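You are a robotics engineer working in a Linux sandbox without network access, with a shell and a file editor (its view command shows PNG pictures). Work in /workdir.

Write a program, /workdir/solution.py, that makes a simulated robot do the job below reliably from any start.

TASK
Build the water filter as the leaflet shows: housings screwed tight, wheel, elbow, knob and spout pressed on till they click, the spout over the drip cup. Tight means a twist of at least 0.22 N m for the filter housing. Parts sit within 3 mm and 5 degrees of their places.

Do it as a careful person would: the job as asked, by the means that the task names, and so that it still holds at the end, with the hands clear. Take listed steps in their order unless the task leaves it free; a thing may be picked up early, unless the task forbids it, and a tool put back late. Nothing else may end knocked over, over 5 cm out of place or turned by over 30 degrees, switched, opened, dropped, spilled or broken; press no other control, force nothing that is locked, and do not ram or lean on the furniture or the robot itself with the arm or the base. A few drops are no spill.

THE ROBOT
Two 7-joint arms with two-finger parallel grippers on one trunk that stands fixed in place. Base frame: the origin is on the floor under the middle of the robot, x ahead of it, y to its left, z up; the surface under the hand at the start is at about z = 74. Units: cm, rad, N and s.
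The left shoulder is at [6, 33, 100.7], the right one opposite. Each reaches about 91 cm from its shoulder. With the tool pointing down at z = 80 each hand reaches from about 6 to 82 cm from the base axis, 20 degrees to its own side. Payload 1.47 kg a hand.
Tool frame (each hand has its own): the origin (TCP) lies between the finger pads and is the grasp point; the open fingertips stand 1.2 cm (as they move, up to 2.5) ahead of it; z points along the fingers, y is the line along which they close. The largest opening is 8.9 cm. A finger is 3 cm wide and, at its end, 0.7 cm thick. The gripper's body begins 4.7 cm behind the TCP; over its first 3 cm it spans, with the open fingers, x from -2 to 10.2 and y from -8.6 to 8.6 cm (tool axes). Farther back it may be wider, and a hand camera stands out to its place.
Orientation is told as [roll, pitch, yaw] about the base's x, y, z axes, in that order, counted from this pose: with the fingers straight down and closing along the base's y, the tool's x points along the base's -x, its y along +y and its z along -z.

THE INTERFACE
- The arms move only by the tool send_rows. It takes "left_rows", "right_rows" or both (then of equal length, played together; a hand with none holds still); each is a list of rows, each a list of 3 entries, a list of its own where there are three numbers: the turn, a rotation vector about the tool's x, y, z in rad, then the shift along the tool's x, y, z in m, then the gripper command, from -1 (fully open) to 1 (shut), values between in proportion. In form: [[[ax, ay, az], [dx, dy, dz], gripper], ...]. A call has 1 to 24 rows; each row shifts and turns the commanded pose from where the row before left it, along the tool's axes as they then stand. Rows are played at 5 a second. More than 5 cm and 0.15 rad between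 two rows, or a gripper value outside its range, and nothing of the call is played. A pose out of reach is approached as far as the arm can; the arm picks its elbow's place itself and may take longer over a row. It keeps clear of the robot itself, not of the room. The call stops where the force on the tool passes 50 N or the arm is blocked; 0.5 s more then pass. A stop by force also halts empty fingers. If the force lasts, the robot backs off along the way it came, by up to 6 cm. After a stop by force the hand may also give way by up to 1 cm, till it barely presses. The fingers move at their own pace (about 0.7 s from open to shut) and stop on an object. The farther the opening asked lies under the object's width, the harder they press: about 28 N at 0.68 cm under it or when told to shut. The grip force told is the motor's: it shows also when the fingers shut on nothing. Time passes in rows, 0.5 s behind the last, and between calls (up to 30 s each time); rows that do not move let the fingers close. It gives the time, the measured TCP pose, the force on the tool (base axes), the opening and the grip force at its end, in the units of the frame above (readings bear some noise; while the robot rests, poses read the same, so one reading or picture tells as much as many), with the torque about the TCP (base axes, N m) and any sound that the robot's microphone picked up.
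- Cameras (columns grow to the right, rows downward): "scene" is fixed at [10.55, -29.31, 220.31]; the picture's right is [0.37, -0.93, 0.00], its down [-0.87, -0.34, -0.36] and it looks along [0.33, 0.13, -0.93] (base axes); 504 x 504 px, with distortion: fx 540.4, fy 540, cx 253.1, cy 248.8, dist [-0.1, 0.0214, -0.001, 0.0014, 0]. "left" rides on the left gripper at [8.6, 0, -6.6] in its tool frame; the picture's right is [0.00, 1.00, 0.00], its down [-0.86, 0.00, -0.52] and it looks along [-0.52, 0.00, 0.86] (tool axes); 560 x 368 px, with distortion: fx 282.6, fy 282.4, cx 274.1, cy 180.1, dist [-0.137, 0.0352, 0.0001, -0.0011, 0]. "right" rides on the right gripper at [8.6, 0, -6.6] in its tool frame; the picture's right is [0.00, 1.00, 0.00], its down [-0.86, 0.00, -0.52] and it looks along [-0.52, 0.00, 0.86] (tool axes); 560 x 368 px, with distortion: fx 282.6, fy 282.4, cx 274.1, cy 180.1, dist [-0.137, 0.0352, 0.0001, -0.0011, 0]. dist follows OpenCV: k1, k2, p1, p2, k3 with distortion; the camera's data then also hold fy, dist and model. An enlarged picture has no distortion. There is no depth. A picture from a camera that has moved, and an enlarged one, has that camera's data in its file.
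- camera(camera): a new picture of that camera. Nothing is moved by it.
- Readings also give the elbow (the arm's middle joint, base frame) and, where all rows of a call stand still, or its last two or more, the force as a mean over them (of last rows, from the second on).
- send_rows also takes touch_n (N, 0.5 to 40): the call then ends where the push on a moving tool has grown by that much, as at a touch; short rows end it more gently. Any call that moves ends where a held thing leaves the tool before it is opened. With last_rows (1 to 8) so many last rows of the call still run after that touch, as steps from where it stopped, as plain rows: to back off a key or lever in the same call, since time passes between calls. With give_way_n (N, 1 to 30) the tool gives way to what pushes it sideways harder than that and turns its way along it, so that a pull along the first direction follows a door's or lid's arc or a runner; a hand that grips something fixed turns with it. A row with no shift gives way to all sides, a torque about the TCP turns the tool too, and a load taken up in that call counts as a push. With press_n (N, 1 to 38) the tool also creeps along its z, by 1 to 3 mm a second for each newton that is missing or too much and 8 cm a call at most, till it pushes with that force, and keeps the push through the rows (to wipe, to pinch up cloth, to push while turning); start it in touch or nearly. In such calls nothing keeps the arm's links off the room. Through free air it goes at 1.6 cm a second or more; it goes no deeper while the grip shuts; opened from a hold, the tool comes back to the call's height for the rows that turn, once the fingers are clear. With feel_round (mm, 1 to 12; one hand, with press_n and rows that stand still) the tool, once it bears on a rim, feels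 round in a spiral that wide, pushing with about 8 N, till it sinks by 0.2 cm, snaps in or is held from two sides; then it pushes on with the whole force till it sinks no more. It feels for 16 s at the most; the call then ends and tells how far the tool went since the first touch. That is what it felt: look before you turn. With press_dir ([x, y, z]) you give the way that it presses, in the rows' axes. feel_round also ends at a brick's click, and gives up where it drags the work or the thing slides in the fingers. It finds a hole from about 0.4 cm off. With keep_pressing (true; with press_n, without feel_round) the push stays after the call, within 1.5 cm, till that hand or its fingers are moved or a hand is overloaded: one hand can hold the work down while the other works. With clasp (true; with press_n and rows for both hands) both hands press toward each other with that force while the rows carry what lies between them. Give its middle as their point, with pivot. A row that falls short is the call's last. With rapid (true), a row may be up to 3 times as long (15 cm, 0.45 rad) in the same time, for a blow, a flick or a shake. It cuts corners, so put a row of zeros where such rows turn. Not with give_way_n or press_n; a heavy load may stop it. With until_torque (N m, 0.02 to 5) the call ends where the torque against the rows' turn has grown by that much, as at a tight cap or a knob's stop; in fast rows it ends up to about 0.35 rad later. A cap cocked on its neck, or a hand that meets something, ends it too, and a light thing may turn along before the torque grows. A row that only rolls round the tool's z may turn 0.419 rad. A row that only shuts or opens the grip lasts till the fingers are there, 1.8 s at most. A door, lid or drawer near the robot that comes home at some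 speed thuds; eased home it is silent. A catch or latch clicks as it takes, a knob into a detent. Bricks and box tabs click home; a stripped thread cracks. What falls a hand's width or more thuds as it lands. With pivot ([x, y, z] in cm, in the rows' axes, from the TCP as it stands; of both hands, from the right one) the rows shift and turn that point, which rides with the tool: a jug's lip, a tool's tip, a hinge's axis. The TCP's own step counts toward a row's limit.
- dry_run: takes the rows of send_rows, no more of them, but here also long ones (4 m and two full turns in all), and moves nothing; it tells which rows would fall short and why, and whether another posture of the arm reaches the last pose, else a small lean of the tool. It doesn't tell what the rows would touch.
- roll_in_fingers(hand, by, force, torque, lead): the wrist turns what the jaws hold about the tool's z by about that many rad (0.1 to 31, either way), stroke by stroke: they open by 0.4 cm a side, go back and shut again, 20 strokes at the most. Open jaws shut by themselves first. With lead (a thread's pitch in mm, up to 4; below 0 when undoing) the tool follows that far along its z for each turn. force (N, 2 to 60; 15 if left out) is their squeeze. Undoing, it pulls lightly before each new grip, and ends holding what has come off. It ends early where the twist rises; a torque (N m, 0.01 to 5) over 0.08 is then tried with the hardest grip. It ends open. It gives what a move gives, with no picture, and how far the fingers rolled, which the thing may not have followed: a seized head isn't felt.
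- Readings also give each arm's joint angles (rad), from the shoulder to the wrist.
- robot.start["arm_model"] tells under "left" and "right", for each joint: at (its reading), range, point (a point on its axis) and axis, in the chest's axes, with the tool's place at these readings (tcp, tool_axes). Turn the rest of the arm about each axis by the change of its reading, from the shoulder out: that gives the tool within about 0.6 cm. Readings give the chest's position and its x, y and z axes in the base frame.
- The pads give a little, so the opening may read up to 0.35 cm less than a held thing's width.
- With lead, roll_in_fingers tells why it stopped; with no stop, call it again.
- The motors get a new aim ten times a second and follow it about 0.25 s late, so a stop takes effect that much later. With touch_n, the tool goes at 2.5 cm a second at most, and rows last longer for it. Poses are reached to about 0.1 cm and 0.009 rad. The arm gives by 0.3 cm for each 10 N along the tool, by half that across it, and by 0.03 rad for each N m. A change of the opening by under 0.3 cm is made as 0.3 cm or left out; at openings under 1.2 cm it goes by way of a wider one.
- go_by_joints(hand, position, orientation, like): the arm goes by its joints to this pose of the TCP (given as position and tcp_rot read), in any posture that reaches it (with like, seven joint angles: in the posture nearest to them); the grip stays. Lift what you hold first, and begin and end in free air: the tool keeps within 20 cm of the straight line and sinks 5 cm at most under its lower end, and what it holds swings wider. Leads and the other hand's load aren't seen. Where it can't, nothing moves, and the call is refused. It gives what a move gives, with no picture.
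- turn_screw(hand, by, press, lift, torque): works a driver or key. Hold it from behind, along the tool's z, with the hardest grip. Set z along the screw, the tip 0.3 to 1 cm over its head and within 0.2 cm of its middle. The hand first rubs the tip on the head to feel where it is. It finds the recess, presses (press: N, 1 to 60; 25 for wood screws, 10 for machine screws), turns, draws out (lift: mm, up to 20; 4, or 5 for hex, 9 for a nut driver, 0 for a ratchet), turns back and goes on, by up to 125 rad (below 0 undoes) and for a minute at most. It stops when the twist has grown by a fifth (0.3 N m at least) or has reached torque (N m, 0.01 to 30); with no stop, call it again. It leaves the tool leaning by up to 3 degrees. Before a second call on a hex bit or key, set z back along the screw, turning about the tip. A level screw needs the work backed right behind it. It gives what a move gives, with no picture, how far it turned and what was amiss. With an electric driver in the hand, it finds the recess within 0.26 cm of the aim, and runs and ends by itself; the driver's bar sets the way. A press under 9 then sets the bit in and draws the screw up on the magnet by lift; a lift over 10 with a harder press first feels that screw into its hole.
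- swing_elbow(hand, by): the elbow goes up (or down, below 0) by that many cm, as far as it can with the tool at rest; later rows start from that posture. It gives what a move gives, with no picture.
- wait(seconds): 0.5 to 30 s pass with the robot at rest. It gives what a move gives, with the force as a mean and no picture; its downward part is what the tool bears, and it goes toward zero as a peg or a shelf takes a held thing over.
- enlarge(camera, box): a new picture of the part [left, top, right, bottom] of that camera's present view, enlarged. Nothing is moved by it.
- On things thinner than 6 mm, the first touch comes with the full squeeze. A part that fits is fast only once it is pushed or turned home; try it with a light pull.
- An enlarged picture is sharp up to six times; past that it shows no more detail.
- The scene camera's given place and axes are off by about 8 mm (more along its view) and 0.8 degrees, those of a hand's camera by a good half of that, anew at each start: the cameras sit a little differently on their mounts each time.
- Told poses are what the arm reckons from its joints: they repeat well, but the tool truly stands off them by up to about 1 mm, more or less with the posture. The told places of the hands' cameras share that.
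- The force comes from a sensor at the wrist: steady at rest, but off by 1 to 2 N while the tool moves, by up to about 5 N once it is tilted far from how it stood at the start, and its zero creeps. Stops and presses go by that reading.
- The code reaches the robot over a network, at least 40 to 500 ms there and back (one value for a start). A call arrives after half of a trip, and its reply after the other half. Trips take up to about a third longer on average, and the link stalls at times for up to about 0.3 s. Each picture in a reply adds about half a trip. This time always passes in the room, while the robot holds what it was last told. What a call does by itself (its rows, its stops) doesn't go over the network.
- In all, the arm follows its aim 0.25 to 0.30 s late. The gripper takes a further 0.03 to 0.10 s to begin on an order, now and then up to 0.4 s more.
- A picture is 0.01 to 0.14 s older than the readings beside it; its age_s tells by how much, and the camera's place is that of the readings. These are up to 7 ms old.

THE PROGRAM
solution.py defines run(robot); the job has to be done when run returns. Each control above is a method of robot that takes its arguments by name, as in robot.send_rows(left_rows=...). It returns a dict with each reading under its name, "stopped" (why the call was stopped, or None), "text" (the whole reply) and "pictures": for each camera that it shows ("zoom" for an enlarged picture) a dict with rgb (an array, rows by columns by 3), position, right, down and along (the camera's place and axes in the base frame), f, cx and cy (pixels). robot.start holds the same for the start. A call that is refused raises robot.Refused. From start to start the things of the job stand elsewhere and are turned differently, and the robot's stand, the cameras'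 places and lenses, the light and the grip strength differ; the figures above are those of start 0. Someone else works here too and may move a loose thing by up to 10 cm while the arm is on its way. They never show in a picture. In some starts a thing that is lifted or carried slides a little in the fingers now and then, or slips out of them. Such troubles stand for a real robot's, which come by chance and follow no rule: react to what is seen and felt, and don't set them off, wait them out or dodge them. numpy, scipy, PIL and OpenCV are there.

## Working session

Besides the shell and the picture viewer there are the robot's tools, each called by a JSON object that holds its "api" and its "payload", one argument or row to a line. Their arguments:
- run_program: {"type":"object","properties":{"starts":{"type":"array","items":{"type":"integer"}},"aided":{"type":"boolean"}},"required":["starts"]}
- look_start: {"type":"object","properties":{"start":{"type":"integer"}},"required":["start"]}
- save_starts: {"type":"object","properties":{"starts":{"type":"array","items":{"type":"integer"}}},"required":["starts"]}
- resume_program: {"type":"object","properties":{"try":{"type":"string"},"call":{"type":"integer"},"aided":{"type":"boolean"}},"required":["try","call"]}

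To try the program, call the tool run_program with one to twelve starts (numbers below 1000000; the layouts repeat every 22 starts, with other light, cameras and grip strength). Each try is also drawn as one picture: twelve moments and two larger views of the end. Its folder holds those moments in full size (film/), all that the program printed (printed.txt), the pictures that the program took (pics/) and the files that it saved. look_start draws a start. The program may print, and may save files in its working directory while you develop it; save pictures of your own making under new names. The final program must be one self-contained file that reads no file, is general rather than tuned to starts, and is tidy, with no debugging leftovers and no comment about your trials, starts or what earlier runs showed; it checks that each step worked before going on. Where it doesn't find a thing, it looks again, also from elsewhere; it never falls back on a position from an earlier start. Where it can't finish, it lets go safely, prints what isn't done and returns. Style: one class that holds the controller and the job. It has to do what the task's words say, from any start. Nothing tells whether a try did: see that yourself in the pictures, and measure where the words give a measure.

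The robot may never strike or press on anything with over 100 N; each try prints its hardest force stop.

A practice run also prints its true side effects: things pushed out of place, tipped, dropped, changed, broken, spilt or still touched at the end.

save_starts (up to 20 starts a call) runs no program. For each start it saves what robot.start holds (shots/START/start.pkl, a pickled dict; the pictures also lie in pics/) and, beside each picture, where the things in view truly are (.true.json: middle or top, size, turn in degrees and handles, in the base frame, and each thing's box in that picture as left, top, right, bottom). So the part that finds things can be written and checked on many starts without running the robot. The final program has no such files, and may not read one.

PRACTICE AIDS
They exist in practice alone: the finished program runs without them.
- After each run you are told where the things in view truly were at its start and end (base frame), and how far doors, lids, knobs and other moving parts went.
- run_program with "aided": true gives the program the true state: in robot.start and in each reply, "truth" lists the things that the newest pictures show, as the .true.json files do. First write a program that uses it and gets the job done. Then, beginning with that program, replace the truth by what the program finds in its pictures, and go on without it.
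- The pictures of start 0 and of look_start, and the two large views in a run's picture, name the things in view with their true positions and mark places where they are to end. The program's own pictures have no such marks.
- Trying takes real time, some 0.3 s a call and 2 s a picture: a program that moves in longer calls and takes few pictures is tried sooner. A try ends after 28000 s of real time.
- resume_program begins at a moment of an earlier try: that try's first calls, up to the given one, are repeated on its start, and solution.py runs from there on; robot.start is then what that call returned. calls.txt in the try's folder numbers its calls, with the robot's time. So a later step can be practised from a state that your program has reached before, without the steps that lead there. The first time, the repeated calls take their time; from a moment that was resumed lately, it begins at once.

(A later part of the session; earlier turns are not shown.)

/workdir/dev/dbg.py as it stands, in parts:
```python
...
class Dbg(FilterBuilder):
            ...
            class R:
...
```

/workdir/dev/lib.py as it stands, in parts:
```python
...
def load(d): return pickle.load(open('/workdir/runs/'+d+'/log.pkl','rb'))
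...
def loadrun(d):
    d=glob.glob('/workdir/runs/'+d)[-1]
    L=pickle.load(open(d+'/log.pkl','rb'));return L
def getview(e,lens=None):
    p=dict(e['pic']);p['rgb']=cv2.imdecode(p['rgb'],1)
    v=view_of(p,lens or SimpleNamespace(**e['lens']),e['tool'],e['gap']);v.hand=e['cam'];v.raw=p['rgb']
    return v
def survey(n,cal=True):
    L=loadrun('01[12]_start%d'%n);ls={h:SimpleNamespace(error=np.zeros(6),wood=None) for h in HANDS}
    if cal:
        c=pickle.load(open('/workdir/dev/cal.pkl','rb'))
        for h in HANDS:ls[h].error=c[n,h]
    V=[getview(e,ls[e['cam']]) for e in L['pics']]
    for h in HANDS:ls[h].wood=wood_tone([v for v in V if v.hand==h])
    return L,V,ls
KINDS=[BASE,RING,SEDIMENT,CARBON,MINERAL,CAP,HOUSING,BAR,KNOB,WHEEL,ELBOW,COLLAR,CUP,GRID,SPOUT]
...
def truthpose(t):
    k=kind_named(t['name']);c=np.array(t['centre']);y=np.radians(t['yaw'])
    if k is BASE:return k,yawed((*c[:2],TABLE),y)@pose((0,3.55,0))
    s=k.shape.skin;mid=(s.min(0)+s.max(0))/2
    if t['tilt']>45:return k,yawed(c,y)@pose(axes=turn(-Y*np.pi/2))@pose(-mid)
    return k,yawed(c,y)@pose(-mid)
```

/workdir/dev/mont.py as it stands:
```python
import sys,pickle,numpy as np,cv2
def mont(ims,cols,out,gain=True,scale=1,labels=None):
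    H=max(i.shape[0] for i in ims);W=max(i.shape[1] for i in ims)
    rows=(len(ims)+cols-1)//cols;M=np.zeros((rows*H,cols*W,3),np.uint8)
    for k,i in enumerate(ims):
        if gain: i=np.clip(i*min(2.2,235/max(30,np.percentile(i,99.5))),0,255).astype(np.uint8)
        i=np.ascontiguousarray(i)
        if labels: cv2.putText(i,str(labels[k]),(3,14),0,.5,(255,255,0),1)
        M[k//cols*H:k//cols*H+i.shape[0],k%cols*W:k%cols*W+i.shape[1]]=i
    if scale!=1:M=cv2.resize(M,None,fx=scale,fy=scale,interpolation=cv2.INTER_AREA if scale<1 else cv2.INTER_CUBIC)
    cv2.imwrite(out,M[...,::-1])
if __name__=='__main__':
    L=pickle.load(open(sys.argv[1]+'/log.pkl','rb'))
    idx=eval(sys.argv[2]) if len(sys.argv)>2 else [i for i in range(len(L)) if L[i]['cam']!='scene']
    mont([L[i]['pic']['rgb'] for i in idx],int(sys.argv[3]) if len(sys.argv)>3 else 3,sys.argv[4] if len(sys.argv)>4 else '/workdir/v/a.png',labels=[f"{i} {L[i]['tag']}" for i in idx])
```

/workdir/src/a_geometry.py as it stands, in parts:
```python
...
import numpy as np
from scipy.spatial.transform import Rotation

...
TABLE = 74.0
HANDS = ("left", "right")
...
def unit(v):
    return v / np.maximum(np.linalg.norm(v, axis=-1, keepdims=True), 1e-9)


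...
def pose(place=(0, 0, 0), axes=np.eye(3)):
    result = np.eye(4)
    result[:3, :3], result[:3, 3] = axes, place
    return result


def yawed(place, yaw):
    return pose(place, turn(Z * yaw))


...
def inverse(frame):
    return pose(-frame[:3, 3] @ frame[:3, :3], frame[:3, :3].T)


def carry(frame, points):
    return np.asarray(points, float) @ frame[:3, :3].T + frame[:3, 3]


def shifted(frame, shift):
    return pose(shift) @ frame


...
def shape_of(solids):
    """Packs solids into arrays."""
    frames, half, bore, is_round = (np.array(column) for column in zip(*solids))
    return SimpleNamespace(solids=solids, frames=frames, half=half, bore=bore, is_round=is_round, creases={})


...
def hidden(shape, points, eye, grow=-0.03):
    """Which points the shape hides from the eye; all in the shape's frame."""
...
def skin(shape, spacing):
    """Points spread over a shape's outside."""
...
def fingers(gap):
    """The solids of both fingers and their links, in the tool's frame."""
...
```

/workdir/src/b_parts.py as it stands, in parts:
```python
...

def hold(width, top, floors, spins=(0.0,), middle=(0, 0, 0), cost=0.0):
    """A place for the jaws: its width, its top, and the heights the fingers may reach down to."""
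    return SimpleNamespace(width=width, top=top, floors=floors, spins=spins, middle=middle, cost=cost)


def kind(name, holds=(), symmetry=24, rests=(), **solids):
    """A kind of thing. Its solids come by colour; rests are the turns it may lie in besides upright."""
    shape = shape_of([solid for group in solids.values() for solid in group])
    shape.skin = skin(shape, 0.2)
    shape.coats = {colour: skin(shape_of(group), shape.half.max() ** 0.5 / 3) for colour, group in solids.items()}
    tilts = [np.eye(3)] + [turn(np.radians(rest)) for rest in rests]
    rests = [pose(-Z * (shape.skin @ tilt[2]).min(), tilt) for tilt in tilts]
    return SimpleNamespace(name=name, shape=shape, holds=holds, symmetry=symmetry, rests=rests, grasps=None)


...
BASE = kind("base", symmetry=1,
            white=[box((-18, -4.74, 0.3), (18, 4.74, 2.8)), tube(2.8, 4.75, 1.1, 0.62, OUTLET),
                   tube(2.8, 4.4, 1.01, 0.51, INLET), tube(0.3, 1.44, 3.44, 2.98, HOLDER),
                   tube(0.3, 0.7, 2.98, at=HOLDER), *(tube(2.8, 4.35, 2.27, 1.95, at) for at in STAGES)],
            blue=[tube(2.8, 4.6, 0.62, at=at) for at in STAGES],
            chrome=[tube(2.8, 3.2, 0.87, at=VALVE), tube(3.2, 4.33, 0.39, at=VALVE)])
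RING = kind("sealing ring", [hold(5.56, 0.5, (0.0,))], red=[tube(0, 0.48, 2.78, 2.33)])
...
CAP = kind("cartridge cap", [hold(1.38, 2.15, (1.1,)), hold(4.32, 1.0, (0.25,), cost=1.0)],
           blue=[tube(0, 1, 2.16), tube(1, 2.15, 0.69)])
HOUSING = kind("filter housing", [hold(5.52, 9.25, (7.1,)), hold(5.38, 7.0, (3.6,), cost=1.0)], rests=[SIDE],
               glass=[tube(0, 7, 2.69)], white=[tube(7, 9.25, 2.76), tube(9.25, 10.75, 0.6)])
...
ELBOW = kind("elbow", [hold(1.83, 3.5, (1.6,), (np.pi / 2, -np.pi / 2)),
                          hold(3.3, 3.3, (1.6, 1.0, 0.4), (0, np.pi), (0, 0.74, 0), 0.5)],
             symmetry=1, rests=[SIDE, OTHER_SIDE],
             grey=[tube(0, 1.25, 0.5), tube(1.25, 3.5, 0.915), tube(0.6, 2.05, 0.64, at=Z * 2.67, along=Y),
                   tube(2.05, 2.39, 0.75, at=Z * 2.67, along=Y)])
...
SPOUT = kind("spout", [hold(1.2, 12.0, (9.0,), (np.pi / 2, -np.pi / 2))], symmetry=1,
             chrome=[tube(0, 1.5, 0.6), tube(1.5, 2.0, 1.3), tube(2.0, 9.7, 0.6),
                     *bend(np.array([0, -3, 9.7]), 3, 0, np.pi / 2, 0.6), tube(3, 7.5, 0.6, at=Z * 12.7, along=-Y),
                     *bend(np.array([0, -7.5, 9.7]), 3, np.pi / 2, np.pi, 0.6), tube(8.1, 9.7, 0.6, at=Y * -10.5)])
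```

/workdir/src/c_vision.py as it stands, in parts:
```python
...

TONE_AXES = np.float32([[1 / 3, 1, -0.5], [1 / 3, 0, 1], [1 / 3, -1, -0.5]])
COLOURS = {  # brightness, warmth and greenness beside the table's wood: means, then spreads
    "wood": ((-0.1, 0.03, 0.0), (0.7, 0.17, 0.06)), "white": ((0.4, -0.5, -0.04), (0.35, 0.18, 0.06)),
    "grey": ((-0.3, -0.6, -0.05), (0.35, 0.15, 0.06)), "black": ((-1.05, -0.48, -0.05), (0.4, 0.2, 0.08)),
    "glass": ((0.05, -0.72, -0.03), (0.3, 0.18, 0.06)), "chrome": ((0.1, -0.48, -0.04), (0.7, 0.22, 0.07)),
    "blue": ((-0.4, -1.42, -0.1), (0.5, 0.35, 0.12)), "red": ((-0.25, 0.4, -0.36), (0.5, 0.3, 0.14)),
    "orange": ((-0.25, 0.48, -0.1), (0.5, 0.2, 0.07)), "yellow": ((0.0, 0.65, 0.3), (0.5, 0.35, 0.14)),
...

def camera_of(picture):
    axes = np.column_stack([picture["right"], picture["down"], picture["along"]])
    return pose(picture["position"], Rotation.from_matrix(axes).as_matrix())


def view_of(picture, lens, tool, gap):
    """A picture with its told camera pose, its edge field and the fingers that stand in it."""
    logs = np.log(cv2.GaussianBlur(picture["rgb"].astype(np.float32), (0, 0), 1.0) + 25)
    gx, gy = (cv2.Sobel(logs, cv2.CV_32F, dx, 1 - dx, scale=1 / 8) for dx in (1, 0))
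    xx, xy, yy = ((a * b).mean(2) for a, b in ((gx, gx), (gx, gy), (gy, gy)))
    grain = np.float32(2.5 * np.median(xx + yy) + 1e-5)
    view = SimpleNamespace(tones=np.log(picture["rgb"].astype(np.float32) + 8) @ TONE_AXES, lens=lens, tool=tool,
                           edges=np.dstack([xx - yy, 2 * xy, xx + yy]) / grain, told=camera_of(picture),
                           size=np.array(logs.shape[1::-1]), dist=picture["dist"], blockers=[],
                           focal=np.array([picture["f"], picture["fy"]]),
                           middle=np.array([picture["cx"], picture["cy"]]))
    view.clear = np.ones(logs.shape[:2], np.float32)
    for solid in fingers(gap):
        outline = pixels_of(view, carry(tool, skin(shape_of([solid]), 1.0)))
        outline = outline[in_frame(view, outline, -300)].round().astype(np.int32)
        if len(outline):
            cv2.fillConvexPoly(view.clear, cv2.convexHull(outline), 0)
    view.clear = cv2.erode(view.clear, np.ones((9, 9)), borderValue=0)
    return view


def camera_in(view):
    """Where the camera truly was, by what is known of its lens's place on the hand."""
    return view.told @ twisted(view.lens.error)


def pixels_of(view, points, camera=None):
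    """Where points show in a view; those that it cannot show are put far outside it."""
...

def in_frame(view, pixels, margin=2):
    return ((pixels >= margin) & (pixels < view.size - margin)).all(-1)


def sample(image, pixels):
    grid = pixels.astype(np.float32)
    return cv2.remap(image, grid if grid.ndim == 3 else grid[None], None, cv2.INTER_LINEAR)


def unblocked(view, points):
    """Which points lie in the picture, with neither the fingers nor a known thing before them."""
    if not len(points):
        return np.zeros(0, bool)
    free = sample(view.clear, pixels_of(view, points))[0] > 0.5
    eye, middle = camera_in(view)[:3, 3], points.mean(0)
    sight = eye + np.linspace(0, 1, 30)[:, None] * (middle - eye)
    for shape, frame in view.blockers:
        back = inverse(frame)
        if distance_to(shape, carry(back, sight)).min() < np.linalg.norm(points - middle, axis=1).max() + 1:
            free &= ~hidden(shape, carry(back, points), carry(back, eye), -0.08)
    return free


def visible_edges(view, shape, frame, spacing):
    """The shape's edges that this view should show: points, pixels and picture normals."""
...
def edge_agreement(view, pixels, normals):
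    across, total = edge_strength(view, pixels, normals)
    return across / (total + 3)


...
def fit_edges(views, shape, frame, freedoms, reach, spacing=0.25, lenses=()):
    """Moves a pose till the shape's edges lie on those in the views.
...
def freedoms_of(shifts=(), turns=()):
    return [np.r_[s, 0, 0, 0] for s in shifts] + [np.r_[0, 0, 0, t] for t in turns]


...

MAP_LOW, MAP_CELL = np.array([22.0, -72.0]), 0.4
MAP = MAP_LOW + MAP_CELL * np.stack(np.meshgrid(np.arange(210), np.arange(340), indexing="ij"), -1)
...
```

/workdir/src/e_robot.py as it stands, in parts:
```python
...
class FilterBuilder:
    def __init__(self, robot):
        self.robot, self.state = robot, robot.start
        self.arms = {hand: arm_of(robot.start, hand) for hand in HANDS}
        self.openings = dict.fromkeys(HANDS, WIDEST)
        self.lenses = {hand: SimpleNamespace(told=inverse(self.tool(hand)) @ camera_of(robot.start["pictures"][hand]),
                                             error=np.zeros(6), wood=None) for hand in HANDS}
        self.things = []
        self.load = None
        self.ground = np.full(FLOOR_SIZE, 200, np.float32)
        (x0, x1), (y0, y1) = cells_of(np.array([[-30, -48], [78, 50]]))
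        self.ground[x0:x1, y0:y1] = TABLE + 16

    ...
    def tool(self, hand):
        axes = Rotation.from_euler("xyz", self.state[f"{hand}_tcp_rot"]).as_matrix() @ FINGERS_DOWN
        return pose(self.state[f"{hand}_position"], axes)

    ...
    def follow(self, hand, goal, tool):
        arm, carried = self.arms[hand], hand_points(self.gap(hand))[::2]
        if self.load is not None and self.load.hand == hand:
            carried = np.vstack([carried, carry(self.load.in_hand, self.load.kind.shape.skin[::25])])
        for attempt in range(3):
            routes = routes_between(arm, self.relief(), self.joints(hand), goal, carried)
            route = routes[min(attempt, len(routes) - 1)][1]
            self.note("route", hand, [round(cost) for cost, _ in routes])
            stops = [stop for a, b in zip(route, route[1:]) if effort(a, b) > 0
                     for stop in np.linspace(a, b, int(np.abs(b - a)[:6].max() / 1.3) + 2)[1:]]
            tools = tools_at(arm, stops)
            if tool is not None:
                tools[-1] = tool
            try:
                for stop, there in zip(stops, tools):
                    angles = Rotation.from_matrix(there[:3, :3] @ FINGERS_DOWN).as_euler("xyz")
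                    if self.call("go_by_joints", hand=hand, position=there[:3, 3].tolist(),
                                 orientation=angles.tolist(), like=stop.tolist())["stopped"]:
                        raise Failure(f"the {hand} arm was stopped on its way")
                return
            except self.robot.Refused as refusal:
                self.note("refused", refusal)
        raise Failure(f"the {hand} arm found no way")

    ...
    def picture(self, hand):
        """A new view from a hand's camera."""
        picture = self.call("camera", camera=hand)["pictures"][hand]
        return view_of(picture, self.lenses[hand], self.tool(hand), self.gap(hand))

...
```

View /workdir/v/a.png

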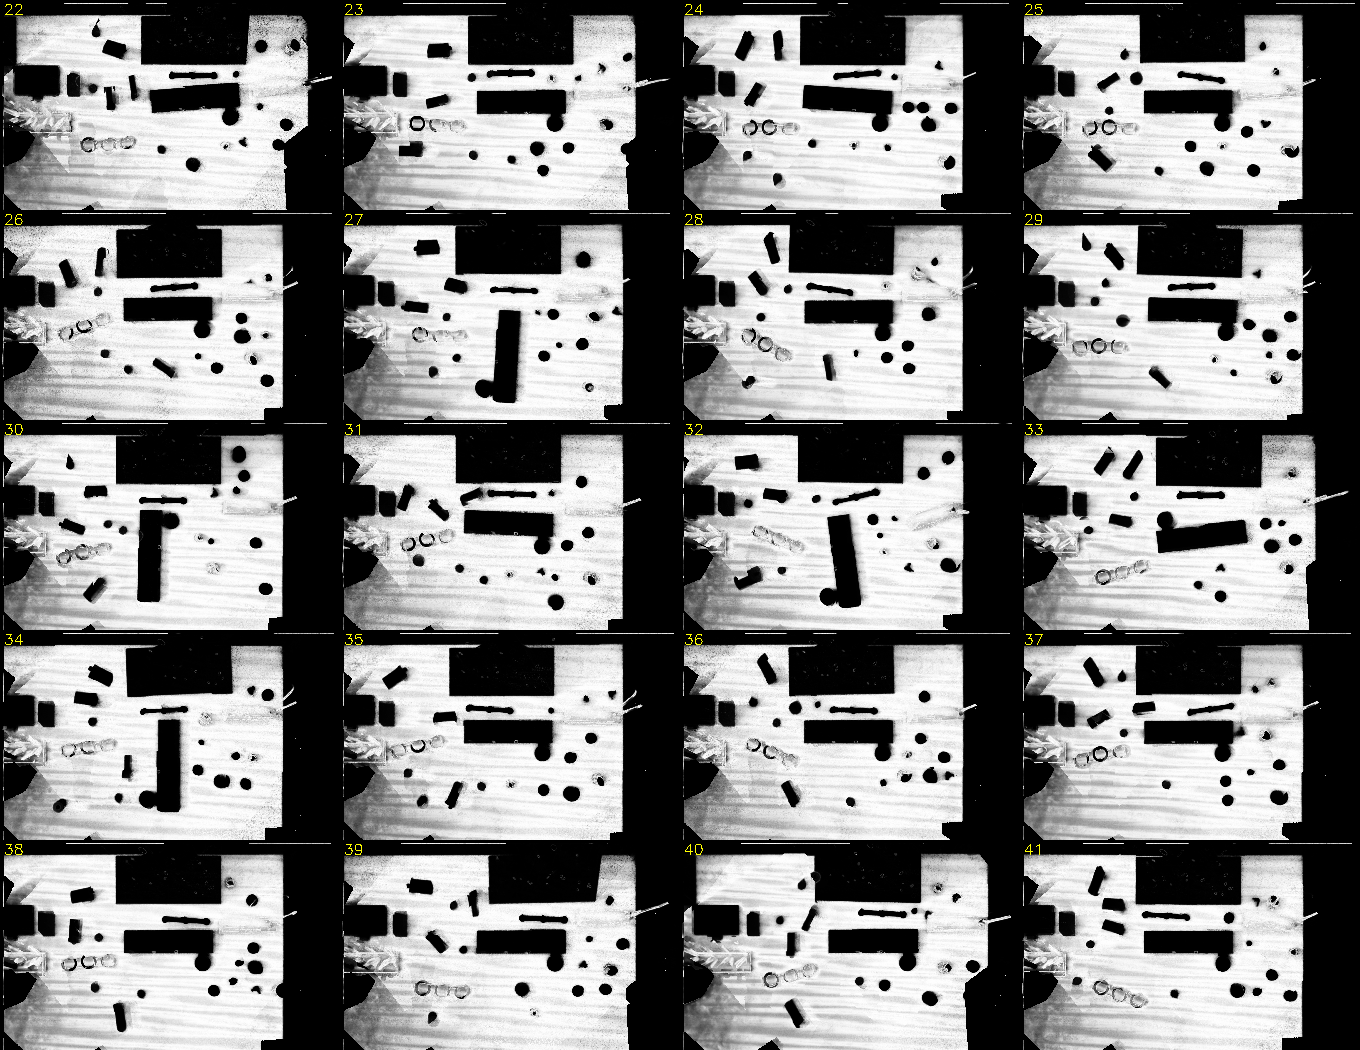

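```bash
cd /workdir; python - <<'E'
s=open('/workdir/src/c_vision.py').read()
a=s.index('TONE_AXES =');b=s.index('COLOURS =');s=s[:a]+s[b:]
a=s.index('def view_of');b=s.index('def camera_in')
s=s[:a]+'''def tones_of(rgb):
    return np.log(np.float32(rgb) + 8) @ np.float32([[1 / 3, 1, -0.5], [1 / 3, 0, 1], [1 / 3, -1, -0.5]])


def lens_of(picture, tool):
    """A hand camera: its told place, its error there, and how like each colour its pixel values are."""
    tones = tones_of(picture["rgb"][::3, ::3].reshape(-1, 3))
    wood = np.median(tones[tones[:, 1] > np.percentile(tones[:, 1], 90) - 0.25], 0)
    tones = tones_of(np.indices((64, 64, 64)).reshape(3, -1).T * 4 + 1.5) - wood
    likeness = [np.exp(-0.5 * np.square((tones - mean) / deviation).sum(1)) for mean, deviation in COLOURS.values()]
    return SimpleNamespace(told=inverse(tool) @ camera_of(picture), error=np.zeros(6),
                           likeness=np.uint8(255 * np.column_stack(likeness)))


def view_of(picture, lens, tool, gap):
    """A picture with its told camera pose, its edge field and the part that the fingers leave clear."""
    logs = np.log(cv2.GaussianBlur(picture["rgb"].astype(np.float32), (0, 0), 1.0) + 25)
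    gx, gy = (cv2.Sobel(logs, cv2.CV_32F, dx, 1 - dx, scale=1 / 8) for dx in (1, 0))
    xx, xy, yy = ((a * b).mean(2) for a, b in ((gx, gx), (gx, gy), (gy, gy)))
    grain = np.float32(2.5 * np.median(xx + yy) + 1e-5)
    view = SimpleNamespace(rgb=cv2.GaussianBlur(picture["rgb"], (0, 0), 0.6), lens=lens, tool=tool, blockers=[],
                           edges=np.dstack([xx - yy, 2 * xy, xx + yy]) / grain, told=camera_of(picture),
                           dist=picture["dist"], focal=np.array([picture["f"], picture["fy"]]),
                           middle=np.array([picture["cx"], picture["cy"]]), clear=np.ones(logs.shape[:2], np.uint8))
    view.clear = clear_of(view, [(shape_of(fingers(gap)), tool)])
    return view


def clear_of(view, placed):
    """The view's mask of clear pixels, less those that the placed shapes cover."""
    covered = np.zeros_like(view.clear)
    for shape, frame in placed:
        for solid in shape.solids:
            outline = pixels_of(view, carry(frame, skin(shape_of([solid]), max(solid[1]) / 2)))
            outline = outline[np.abs(outline).max(1) < 2000].round().astype(np.int32)
            if len(outline):
                cv2.fillConvexPoly(covered, cv2.convexHull(outline), 1)
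    return view.clear & cv2.erode(1 - covered, np.ones((7, 7)), borderValue=0)


def colours_at(view, pixels):
    """How like each of the colours the picture is at the pixels, from 0 to 255."""
    red, green, blue = np.moveaxis(sample(view.rgb, pixels).astype(np.int32) >> 2, -1, 0)
    return view.lens.likeness.take(red << 12 | green << 6 | blue, axis=0)


'''+s[b:]
a=s.index('def in_frame');b=s.index('def sample');s=s[:a]+s[b:]
s=s.replace("[0] > 0.5\n    eye, middle","[0] > 0\n    eye, middle")
a=s.index('MAP_LOW, MAP_CELL')
s=s[:a]+'''MAP_LOW, MAP_CELL, MAP_SIZE = np.array([22.0, -72.0]), 0.4, (211, 341)
MAP_INDICES = np.moveaxis(np.indices(MAP_SIZE), 0, -1)
MAP = MAP_LOW + MAP_CELL * MAP_INDICES
COLOUR_INDEX = {colour: index for index, colour in enumerate(COLOURS)}


def from_above(view, height):
    """Where the map's cells show in the view, at a height over the table, and how steeply."""
    knots = np.insert(MAP[::5, ::5], 2, TABLE + height, -1)
    found = np.dstack([pixels_of(view, knots), unit(camera_in(view)[:3, 3] - knots)[..., 2]])
    found = sample(np.float32(found), MAP_INDICES[..., ::-1] / 5)
    return found[..., :2], found[..., 2]


def colour_maps(views):
    """A function that gives, for a height, the views' mean likeness of each map cell to each colour."""
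    @cache
    def maps_at(height):
        total, weights = 0, 0.1
        for view in views:
            pixels, steepness = from_above(view, height)
            weight = sample(view.clear, pixels) * steepness ** 3
            total, weights = total + colours_at(view, pixels) * weight[..., None], weights + weight
        return np.uint8(np.moveaxis(total / weights[..., None], -1, 0), order="C")
    return maps_at


def template_of(kind, rest):
    """Points that show from above on a resting thing, and points round it: colour, place and weight."""
    eye, template = carry(inverse(rest), Z * 500), []
    for colour, coat in kind.shape.coats.items():
        points = carry(rest, coat[~hidden(kind.shape, coat, eye)])
        points = points[np.argsort(outline_depth(kind, rest, points))[len(points) // 3:]]
        points = np.random.default_rng(0).permutation(points)[:int(4 * len(points) ** 0.5)]
        template += [(colour, point, 1.0) for point in points]
    main, count = next(iter(kind.shape.coats)), len(template)
    footprint = carry(rest, kind.shape.skin[::3]) * [1, 1, 0]
    level = np.median([point[2] for _, point, _ in template])
    around = footprint[np.linspace(0, len(footprint) - 1, 150, dtype=int)] + 1.2 * sunflower(150)
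    around = around[KDTree(footprint).query(around)[0] > 0.7][:24] + Z * level / 2
    return ([(colour, point, 1 / count) for colour, point, _ in template]
            + [(main, point, -0.7 / len(around)) for point in around])


def sunflower(count):
    angles = 2.4 * np.arange(count)
    return np.c_[np.cos(angles), np.sin(angles), 0 * angles]


def outline_depth(kind, rest, points):
    """How far inside the thing's outline the points lie, seen from above."""
    eye = carry(inverse(rest), Z * 500)
    below = carry(inverse(rest), points[:, None] * [1, 1, 0] + 0.3 * sunflower(8) - Z).reshape(-1, 3)
    return hidden(kind.shape, below, eye).reshape(len(points), -1).mean(1)


def proposals(maps_at, kind, rests, allowed, count):
    """The poses at which the colours fit a kind of thing best."""
    best, choice, poses = np.full(MAP_SIZE, -1e3, np.float32), np.zeros(MAP_SIZE, int), []
    for rest in rests:
        template = template_of(kind, rest)
        length = max(np.hypot(*point[:2]) for _, point, _ in template)
        middle = np.mean([point for _, point, weight in template if weight > 0], 0) * [1, 1, 0]
        upright = abs(rest[2, 2]) > 0.99
        sector = 2 * np.pi / (kind.symmetry if upright else 1)
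        for yaw in np.arange(0, sector, max(1.3 / length, 0.08) if sector > 1 else 1):
            poses.append(yawed((0, 0, 0), yaw) @ pose(-middle))
            score = np.zeros(np.add(MAP_SIZE, 120), np.float32)
            for colour, point, weight in template:
                x, y = 60 - np.round(carry(poses[-1], point)[:2] / MAP_CELL).astype(int)
                score[x:x + MAP_SIZE[0], y:y + MAP_SIZE[1]] += (
                    maps_at(round(point[2]))[COLOUR_INDEX[colour]] * np.float32(weight / 255))
            score, poses[-1] = score[60:-60, 60:-60], poses[-1] @ rest
            choice[score > best] = len(poses) - 1
            best = np.maximum(best, score)
    peaks = np.argwhere((best == cv2.dilate(best, np.ones((7, 7)))) & allowed & (best > 0.04))
    peaks = sorted(map(tuple, peaks), key=lambda cell: -best[cell])[:count]
    return [(shifted(poses[choice[cell]], (*MAP[cell], TABLE)), best[cell]) for cell in peaks]


def agreement(views, kind, frame):
    """How well the views bear out a thing at this pose, by its colours and its edges, from 0 to 1."""
    scores, weights = [], []
    for view in views:
        _, pixels, normals = visible_edges(view, kind.shape, frame, 0.3)
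        eye, likeness = carry(inverse(frame), camera_in(view)[:3, 3]), []
        for colour, coat in kind.shape.coats.items():
            points = carry(frame, coat[~hidden(kind.shape, coat, eye)])
            points = points[unblocked(view, points)]
            if len(points):
                likeness.append(colours_at(view, pixels_of(view, points))[0, :, COLOUR_INDEX[colour]])
        if len(pixels) > 8 and likeness:
            near = pixels[:, None] + np.array([-1, 0, 1])[:, None] * normals[:, None]
            scores.append([np.concatenate(likeness).mean() / 255, edge_agreement(view, near, normals).max(1).mean()])
            weights.append(len(pixels) / np.linalg.norm(eye))
    return np.average(scores, 0, weights) if scores else np.zeros(2)


def best_views(views, frame, kind, count=3):
    """The views that show most of a thing, and from nearest."""
    points = carry(frame, kind.shape.skin[::len(kind.shape.skin) // 30])
    worth = np.array([unblocked(view, points).mean() ** 2 / np.linalg.norm(view.told[:3, 3] - points[0]) for view in views])
    return [views[index] for index in np.argsort(-worth)[:count] if worth[index] > 0]


def on_table(kind, frame, reach):
    """The freedoms of a thing that rests on the table."""
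    keeps_yaw = kind.symmetry <= 2 or abs(frame[2, 2]) < 0.99
    return freedoms_of([X * reach, Y * reach], [Z * reach / np.ptp(kind.shape.skin, axis=0).max() * 3] * int(keeps_yaw))
'''
open('/workdir/src/c_vision.py','w').write(s)
s=open('/workdir/src/a_geometry.py').read()
s=s.replace('from scipy.spatial.transform','from scipy.spatial import KDTree\nfrom scipy.spatial.transform');open('/workdir/src/a_geometry.py','w').write(s)
s=open('/workdir/src/e_robot.py').read()
a=s.index('        self.lenses = ');b=s.index('        self.things = []')
s=s[:a]+'        self.lenses = {hand: lens_of(robot.start["pictures"][hand], self.tool(hand)) for hand in HANDS}\n'+s[b:];open('/workdir/src/e_robot.py','w').write(s)
s=open('/workdir/dev/lib.py').read()
a=s.index('def survey');b=s.index('KINDS=')
s=s[:a]+'''def survey(n,cal=True):
    L=loadrun('01[12]_start%d'%n);ls={}
    for h in HANDS:
        e=[e for e in L['pics'] if e['cam']==h][3];ls[h]=lens_of({**e['pic'],'rgb':cv2.imdecode(e['pic']['rgb'],1)},e['tool'])
        if cal:ls[h].error=pickle.load(open('/workdir/dev/cal.pkl','rb'))[n,h]
    return L,[getview(e,ls[e['cam']]) for e in L['pics']],ls
'''+s[b:];open('/workdir/dev/lib.py','w').write(s)
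E
cat > dev/t6.py <<'E'
from lib import *
NUM={RING.name:3,CAP.name:3,HOUSING.name:3}
out={}
for n in eval(sys.argv[1]):
    L,V,ls=survey(n);t=time.time();M=colour_maps(V[:5]+V[7:12])
    allowed=(MAP[...,0]<97)&(MAP[...,0]>28)&(MAP[...,1]>-58)&(MAP[...,1]<46)
    for k in KINDS:
        rests=k.rests[1:] if k is ELBOW else k.rests if k is HOUSING else k.rests[:1]
        if k is RING:rests=[pose(Z*1.22)]
        if k is SPOUT:rests=[pose(Z*.9)]
        c=NUM.get(k.name,1);R=[]
        for F,sc in proposals(M,k,rests,allowed,c+5):
            vs=best_views(V,F,k);F2,sh=fit_edges(vs,k.shape,F,on_table(k,F,.5),.5,.3 if k is not BASE else .6)
            R.append((F2,sc,*agreement(vs,k,F2)))
        out[n,k.name]=R
        if len(sys.argv)>2:print('%-10s'%k.name[:10],*['(%d,%d) %.2f %.2f %.2f |'%(*F[:2,3],a,b,c_) for F,a,b,c_ in R[:c+3]])
    print(n,'%.1f'%(time.time()-t),end='; ')
pickle.dump(out,open('det.pkl','wb'))
E
cd dev; python t6.py "[38]" v
```

```text
Traceback (most recent call last):
  File "/workdir/dev/t6.py", line 12, in <module>
    for F,sc in proposals(M,k,rests,allowed,c+5):
                ~~~~~~~~~^^^^^^^^^^^^^^^^^^^^^^^
  File "/workdir/src/c_vision.py", line 256, in proposals
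    maps_at(round(point[2]))[COLOUR_INDEX[colour]] * np.float32(weight / 255))
    ~~~~~~~^^^^^^^^^^^^^^^^^
  File "/workdir/src/c_vision.py", line 208, in maps_at
    return np.uint8(np.moveaxis(total / weights[..., None], -1, 0), order="C")
           ~~~~~~~~^^^^^^^^^^^^^^^^^^^^^^^^^^^^^^^^^^^^^^^^^^^^^^^^^^^^^^^^^^^
TypeError: function takes at most 1 argument (2 given)
```

```bash
cd /workdir; sed -i 's/return np.uint8(np.moveaxis(total \/ weights\[..., None\], -1, 0), order="C")/return np.moveaxis(total \/ weights[..., None], -1, 0).astype(np.uint8, order="C")/' src/c_vision.py; cd dev; python t6.py "[38]" v
```

```text
base       (65,-3) 0.53 0.62 0.75 | (83,-3) 0.48 0.65 0.13 | (83,-9) 0.47 0.63 0.13 | (83,3) 0.45 0.58 0.17 |
sealing ri (56,28) 0.49 0.52 0.82 | (55,35) 0.47 0.50 0.84 | (57,20) 0.45 0.55 0.84 | (53,31) 0.23 0.14 0.10 | (53,24) 0.18 0.07 0.15 | (56,30) 0.16 0.17 0.24 |
sediment c (46,25) 0.44 0.54 0.79 | (81,-3) 0.40 0.79 0.06 | (81,15) 0.39 0.83 0.26 | (65,33) 0.39 0.46 0.29 |
carbon car (44,7) 0.32 0.44 0.89 | (68,44) 0.19 0.18 0.20 | (72,44) 0.19 0.20 0.15 | (65,-1) 0.16 0.04 0.57 |
mineral ca (66,24) 0.46 0.54 0.75 | (57,28) 0.05 0.02 0.25 |
cartridge  (62,-37) 0.69 0.58 0.81 | (81,-36) 0.67 0.60 0.75 | (45,-21) 0.65 0.55 0.82 | (74,-11) 0.35 0.37 0.22 | (74,-2) 0.35 0.29 0.17 | (73,-17) 0.35 0.37 0.11 |Traceback (most recent call last):
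  File "/workdir/dev/t6.py", line 12, in <module>
    for F,sc in proposals(M,k,rests,allowed,c+5):
                ~~~~~~~~~^^^^^^^^^^^^^^^^^^^^^^^
  File "/workdir/src/c_vision.py", line 245, in proposals
    template = template_of(kind, rest)
  File "/workdir/src/c_vision.py", line 217, in template_of
    points = points[np.argsort(outline_depth(kind, rest, points))[len(points) // 3:]]
                               ~~~~~~~~~~~~~^^^^^^^^^^^^^^^^^^^^
  File "/workdir/src/c_vision.py", line 238, in outline_depth
    return hidden(kind.shape, below, eye).reshape(len(points), -1).mean(1)
           ~~~~~~~~~~~~~~~~~~~~~~~~~~~~~~~~~~~~~~^^^^^^^^^^^^^^^^^
ValueError: cannot reshape array of size 0 into shape (0,newaxis)
```

```bash
cd /workdir; python - <<'E'
s=open('/workdir/src/b_parts.py').read()
a=s.index('    shape.skin = skin');b=s.index('    tilts = ')
s=s[:a]+'''    coats = [skin(shape_of(group), 0.2) for group in solids.values()]
    tints = np.repeat([list(COLOURS).index(colour) for colour in solids], [len(coat) for coat in coats])
    order = np.random.default_rng(0).permutation(len(tints))
    shape.skin, shape.tints = np.vstack(coats)[order], tints[order]
'''+s[b:]
v=open('/workdir/src/c_vision.py').read()
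a=v.index('COLOURS =');b=v.index('def camera_of')
s=s.replace('def hold(',v[a:b]+'def hold(');v=v[:a]+v[b:]
open('/workdir/src/b_parts.py','w').write(s)
a=v.index('def template_of');b=v.index('def proposals')
v=v[:a]+'''def template_of(kind, rest):
    """Points that show from above on a resting thing, and points round it, with colours and weights."""
    points = carry(rest, kind.shape.skin)
    order = np.argsort(points[:, 2])
    low = points[:, :2].min(0) - 2
    cells = np.round((points[order, :2] - low) / 0.25).astype(int)
    top = np.full(cells.max(0) + 9, -1)
    top[tuple(cells.T)] = order
    inside, outside = (0.25 * cv2.distanceTransform(np.uint8(mask), cv2.DIST_L2, 3) for mask in (top >= 0, top < 0))
    shuffled = np.random.default_rng(0).permutation
    own = shuffled(top[inside >= min(0.45, inside.max())])
    own = own[:int(10 + 1.2 * len(own) ** 0.5)]
    around = low + 0.25 * shuffled(np.argwhere((outside > 0.7) & (outside < 1.3)))[:len(own)]
    around = np.c_[around, points[own, 2] * 0.7]
    return np.vstack([points[own], around]), np.tile(kind.shape.tints[own], 2), np.repeat([1, -0.7], len(own)) / len(own)


'''+v[b:]
a=v.index('        template = template_of');b=v.index('            score, poses[-1]')
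v=v[:a]+'''        points, tints, weights = template_of(kind, rest)
        middle = points[weights > 0].mean(0) * [1, 1, 0]
        sector = 2 * np.pi / (kind.symmetry if abs(rest[2, 2]) > 0.99 else 1)
        for yaw in np.arange(0, sector, max(2.2 / np.ptp(points, axis=0).max(), 0.07) if sector > 1 else 1):
            poses.append(yawed((0, 0, 0), yaw) @ pose(-middle))
            corners = 60 - np.round(carry(poses[-1], points)[:, :2] / MAP_CELL).astype(int)
            score = np.zeros(np.add(MAP_SIZE, 120), np.float32)
            for (x, y), height, tint, weight in zip(corners, points[:, 2], tints, np.float32(weights / 255)):
                score[x:x + MAP_SIZE[0], y:y + MAP_SIZE[1]] += maps_at(round(height))[tint] * weight
'''+v[b:]
a=v.index('        eye, likeness = ');b=v.index('            near = pixels')
v=v[:a]+'''        eye, points = carry(inverse(frame), camera_in(view)[:3, 3]), kind.shape.skin[:200]
        shown = np.flatnonzero(~hidden(kind.shape, points, eye) & unblocked(view, carry(frame, points)))
        if len(pixels) > 8 and len(shown) > 5:
            likeness = colours_at(view, pixels_of(view, carry(frame, points[shown])))[0]
            likeness = likeness[np.arange(len(shown)), kind.shape.tints[shown]]
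'''+v[b:]
v=v.replace('np.concatenate(likeness).mean()','likeness.mean()').replace('kind.shape.skin[::len(kind.shape.skin) // 30]','kind.shape.skin[:30]').replace('COLOUR_INDEX = {colour: index for index, colour in enumerate(COLOURS)}\n','')
open('/workdir/src/c_vision.py','w').write(v)
s=open('/workdir/src/a_geometry.py').read()
s=s.replace('from scipy.spatial import KDTree\n','');open('/workdir/src/a_geometry.py','w').write(s)
s=open('/workdir/src/e_robot.py').read()
s=s.replace('skin[::25]','skin[:300]');open('/workdir/src/e_robot.py','w').write(s)
E
cd dev; python t6.py "[38]" v | tail -10; python t6.py "range(22,42)"; cat > t7.py <<'E'
from lib import *
D=pickle.load(open('det.pkl','rb'));NUM={RING.name:3,CAP.name:3,HOUSING.name:3}
for k in KINDS:
    c=NUM.get(k.name,1);o=[]
    for n in range(22,42):
        R=sorted(D[n,k.name],key=lambda r:-r[2]**.5*r[3]);K=[]
        for r in R:
            if all(np.linalg.norm(carry(r[0],k.shape.skin.mean(0))-carry(q[0],k.shape.skin.mean(0)))>3.5 for q in K):K.append(r)
        sc=[r[2]**.5*r[3] for r in K]+[0]*4
        o.append('%02d/%02d'%(100*sc[c-1],100*sc[c]))
    print('%-9s'%k.name[:9],*o)
E
echo; python t7.py
```

```text
filter hou (73,33) 0.60 0.54 0.71 | (78,3) 0.58 0.40 0.04 | (96,35) 0.58 0.36 -0.00 | (81,35) 0.57 0.56 0.65 | (95,27) 0.57 0.32 0.01 | (95,31) 0.57 0.38 0.01 |
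top bar    (73,-10) 0.67 0.55 0.79 | (73,-8) 0.60 0.42 0.23 | (73,-14) 0.54 0.37 0.26 | (72,-18) 0.50 0.32 0.27 |
knob       (56,-31) 0.60 0.65 0.78 | (82,-11) 0.04 0.03 0.23 |
wheel      (49,-28) 0.63 0.65 0.88 | (88,-10) 0.04 0.01 0.22 |
elbow      (45,-36) 0.58 0.51 0.42 | (55,-35) 0.53 0.65 0.17 | (88,-49) 0.50 0.44 0.04 | (65,-4) 0.49 0.43 0.31 |
spout coll (88,-28) 0.71 0.57 0.77 | (47,24) 0.57 0.55 0.38 | (80,-23) 0.56 0.59 0.19 | (67,43) 0.56 0.70 0.20 |
drip cup   (54,-38) 0.53 0.54 0.79 | (66,-1) 0.38 0.20 0.22 | (66,-11) 0.33 0.19 0.16 | (66,7) 0.30 0.32 0.37 |
drip grid  (46,25) 0.52 0.46 0.31 | (39,16) 0.48 0.53 0.34 | (81,-22) 0.47 0.72 0.26 | (67,-19) 0.47 0.71 0.30 |
spout      (90,39) 0.61 0.37 0.03 | (90,35) 0.60 0.35 0.04 | (90,17) 0.58 0.67 0.12 | (90,33) 0.57 0.42 0.03 |
38 3.7; 22 3.8; 23 3.9; 24 3.9; 25 3.9; 26 3.9; 27 4.0; 28 3.9; 29 3.8; 30 3.9; 31 3.8; 32 3.8; 33 3.7; 34 3.6; 35 3.6; 36 3.7; 37 3.7; 38 3.7; 39 3.6; 40 3.6; 41 3.6; 
base      56/26 58/26 58/13 53/16 57/17 59/19 55/16 57/16 52/18 52/14 52/18 55/25 57/16 56/17 57/15 53/17 55/14 58/16 55/27 58/18
sealing r 61/03 57/04 50/05 56/03 53/03 47/04 59/03 57/04 52/04 56/04 61/02 63/05 56/06 61/06 45/02 57/03 60/03 60/03 54/03 61/03
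sediment  64/04 19/06 54/13 17/03 54/17 17/05 69/05 64/16 67/04 18/05 07/02 74/05 73/23 24/03 65/17 58/16 59/10 68/17 58/04 16/07
carbon ca 49/15 51/14 27/17 08/08 49/13 15/08 11/08 51/16 46/10 09/08 49/10 13/12 16/10 53/11 50/11 55/15 28/08 53/16 46/11 18/16
mineral c 52/00 49/02 50/03 48/02 53/01 46/00 29/03 59/00 55/02 43/02 51/02 46/00 43/01 49/03 50/03 53/03 56/03 46/00 42/00 48/04
cartridge 41/09 17/06 57/05 56/11 57/15 53/05 55/23 55/05 52/19 56/12 55/18 54/08 55/10 58/12 56/09 54/12 61/12 56/14 06/04 56/11
filter ho 45/11 02/-1 44/05 05/00 04/03 13/01 38/03 13/05 08/03 07/02 00/00 42/06 37/06 10/01 38/05 07/07 02/00 03/01 36/06 44/14
top bar   58/20 58/17 58/14 60/17 55/23 62/20 51/18 58/18 48/19 51/18 58/10 58/17 48/13 58/14 56/17 60/17 58/16 57/16 57/11 57/16
knob      48/06 51/12 57/03 50/03 53/00 53/00 53/02 54/00 49/00 55/03 52/00 55/10 54/01 39/03 44/02 59/03 63/04 52/10 59/05 51/03
wheel     64/00 19/00 70/00 69/01 69/00 62/00 52/00 65/00 71/00 63/00 54/00 35/00 52/00 67/00 65/00 69/00 71/02 60/00 54/00 71/00
elbow     27/17 19/16 33/11 31/17 29/17 13/10 24/11 33/13 29/12 25/07 26/21 32/13 31/15 16/12 27/11 27/17 29/20 17/12 34/16 22/19
spout col 48/26 58/33 57/20 59/31 57/39 59/29 61/31 51/34 52/25 50/39 52/29 58/32 50/37 52/39 53/22 61/18 58/27 54/28 60/35 60/30
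drip cup  44/15 49/18 52/27 53/18 54/10 54/26 58/27 53/15 25/23 49/17 56/21 51/11 55/18 56/17 58/20 56/19 58/20 49/15 56/20 59/17
drip grid 47/25 55/26 43/26 48/27 49/29 59/22 60/28 46/26 53/22 46/25 51/24 53/32 55/38 51/24 55/28 51/28 25/25 53/31 53/52 61/24
spout     12/12 03/02 37/11 36/08 06/03 32/06 34/07 30/09 08/07 07/05 06/05 07/04 34/06 12/06 13/07 41/07 10/09 03/03 02/01 35/11
```

```bash
cd /workdir; cat >> src/c_vision.py <<'E'


def square(size):
    return np.ones((2 * round(size / MAP_CELL / 2) + 1,) * 2, np.uint8)


def bare_table(views, things=()):
    """Which map cells some view shows as wood, and which ones the things hide in all views."""
    wood, framed, seen = np.zeros((3, *MAP_SIZE), bool)
    for view in views:
        pixels, steepness = from_above(view, 0)
        clear = clear_of(view, [(thing.kind.shape, thing.frame) for thing in things])
        shown = (sample(view.clear, pixels) > 0) & (steepness > 0.45)
        wood |= shown & (colours_at(view, pixels)[..., 0] > 70)
        framed, seen = framed | shown, seen | shown & (sample(clear, pixels) > 0)
    return cv2.morphologyEx(np.uint8(wood), cv2.MORPH_OPEN, square(0.8)) > 0, framed & ~seen


def room_of(wood):
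    """Heights over the table of the walls and of the leaflets that lean in front of the back wall."""
    broad = cv2.morphologyEx(np.uint8(wood), cv2.MORPH_OPEN, square(3)) > 0
    x, y = np.moveaxis(MAP, -1, 0)
    right = np.percentile(np.where(broad, y, 0).min(1)[broad.any(1)], 25)
    back = np.percentile(np.where(broad, x, 0).max(0)[broad.any(0)], 85)
    walls = (y < right) | (x > back)
    covered = cv2.morphologyEx(np.uint8(~wood & ~walls & (x > back - 24)), cv2.MORPH_OPEN, square(13)) > 0
    depth = np.cumsum(covered, 0) * MAP_CELL
    return np.where(walls, 130, np.where(depth > 0, (1 + 3.0 * depth).clip(None, 34), 0))
E
cat > dev/t8.py <<'E'
from lib import *
import collections
ims=[];S=collections.defaultdict(list)
for n in range(22,42):
    L,V,ls=survey(n);wood,_=bare_table(V);H=room_of(wood)
    x,y=np.moveaxis(MAP,-1,0)
    print(n,y[H<100].min().round(1),x[H<100].max().round(1),end=' | ')
    im=np.dstack([wood*160+(H>0)*90,wood*160+np.minimum(H,34)*2,wood*160]).astype(np.uint8)[::-1,::-1];ims.append(im)
    for t in L['truth']:
        try:k,F=truthpose(t)
        except IndexError:continue
        if k in(ELBOW,SPOUT):continue
        vs=best_views(V,F,k);F2,sh=fit_edges(vs,k.shape,F,on_table(k,F,.3),.3)
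        S[k.name].append(agreement(vs,k,F2))
    S['wood'].append([np.median(colours_at(v,from_above(v,0)[0])[...,0][wood&(sample(v.clear,from_above(v,0)[0])>0)])/255 for v in (V[3],V[10])])
print()
for k,l in S.items():print('%-20s'%k,np.percentile(l,[0,10,50,100],0).T.round(2).tolist())
mont(ims[:12],4,'../v/a.png',gain=False,labels=range(22,42))
E
cd dev; python t8.py
```

```text
22 -59.2 99.6 | 23 -54.4 99.6 | 24 -49.2 99.6 | 25 -49.2 99.6 | 26 -49.2 99.6 | 27 -49.2 99.6 | 28 -49.2 99.6 | 29 -49.2 99.6 | 30 -49.2 99.6 | 31 -49.2 99.6 | 32 -49.2 99.6 | 33 -54.0 99.6 | 34 -49.2 99.6 | 35 -49.2 99.6 | 36 -49.2 99.6 | 37 -49.2 99.6 | 38 -49.2 99.6 | 39 -54.4 99.6 | 40 -59.2 99.6 | 41 -49.2 99.6 | 
base                 [[0.56, 0.59, 0.63, 0.67], [0.7, 0.7, 0.73, 0.79]]
sealing ring         [[0.41, 0.48, 0.57, 0.74], [0.69, 0.75, 0.79, 0.84]]
sediment cartridge   [[0.52, 0.53, 0.63, 0.75], [0.73, 0.73, 0.79, 0.88]]
cartridge cap        [[0.4, 0.59, 0.64, 0.73], [0.45, 0.67, 0.73, 0.81]]
carbon cartridge     [[0.34, 0.36, 0.4, 0.49], [0.72, 0.78, 0.85, 0.89]]
mineral cartridge    [[0.37, 0.45, 0.5, 0.63], [0.54, 0.64, 0.72, 0.79]]
top bar              [[0.48, 0.49, 0.52, 0.61], [0.67, 0.72, 0.77, 0.79]]
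spout collar         [[0.4, 0.42, 0.5, 0.58], [0.69, 0.74, 0.8, 0.86]]
drip cup             [[0.32, 0.41, 0.48, 0.56], [0.66, 0.73, 0.75, 0.85]]
drip grid            [[0.41, 0.43, 0.47, 0.55], [0.54, 0.69, 0.76, 0.85]]
filter housing       [[0.37, 0.46, 0.53, 0.62], [0.5, 0.57, 0.63, 0.71]]
wood                 [[0.78, 0.79, 0.81, 0.84], [0.81, 0.82, 0.84, 0.86]]
```

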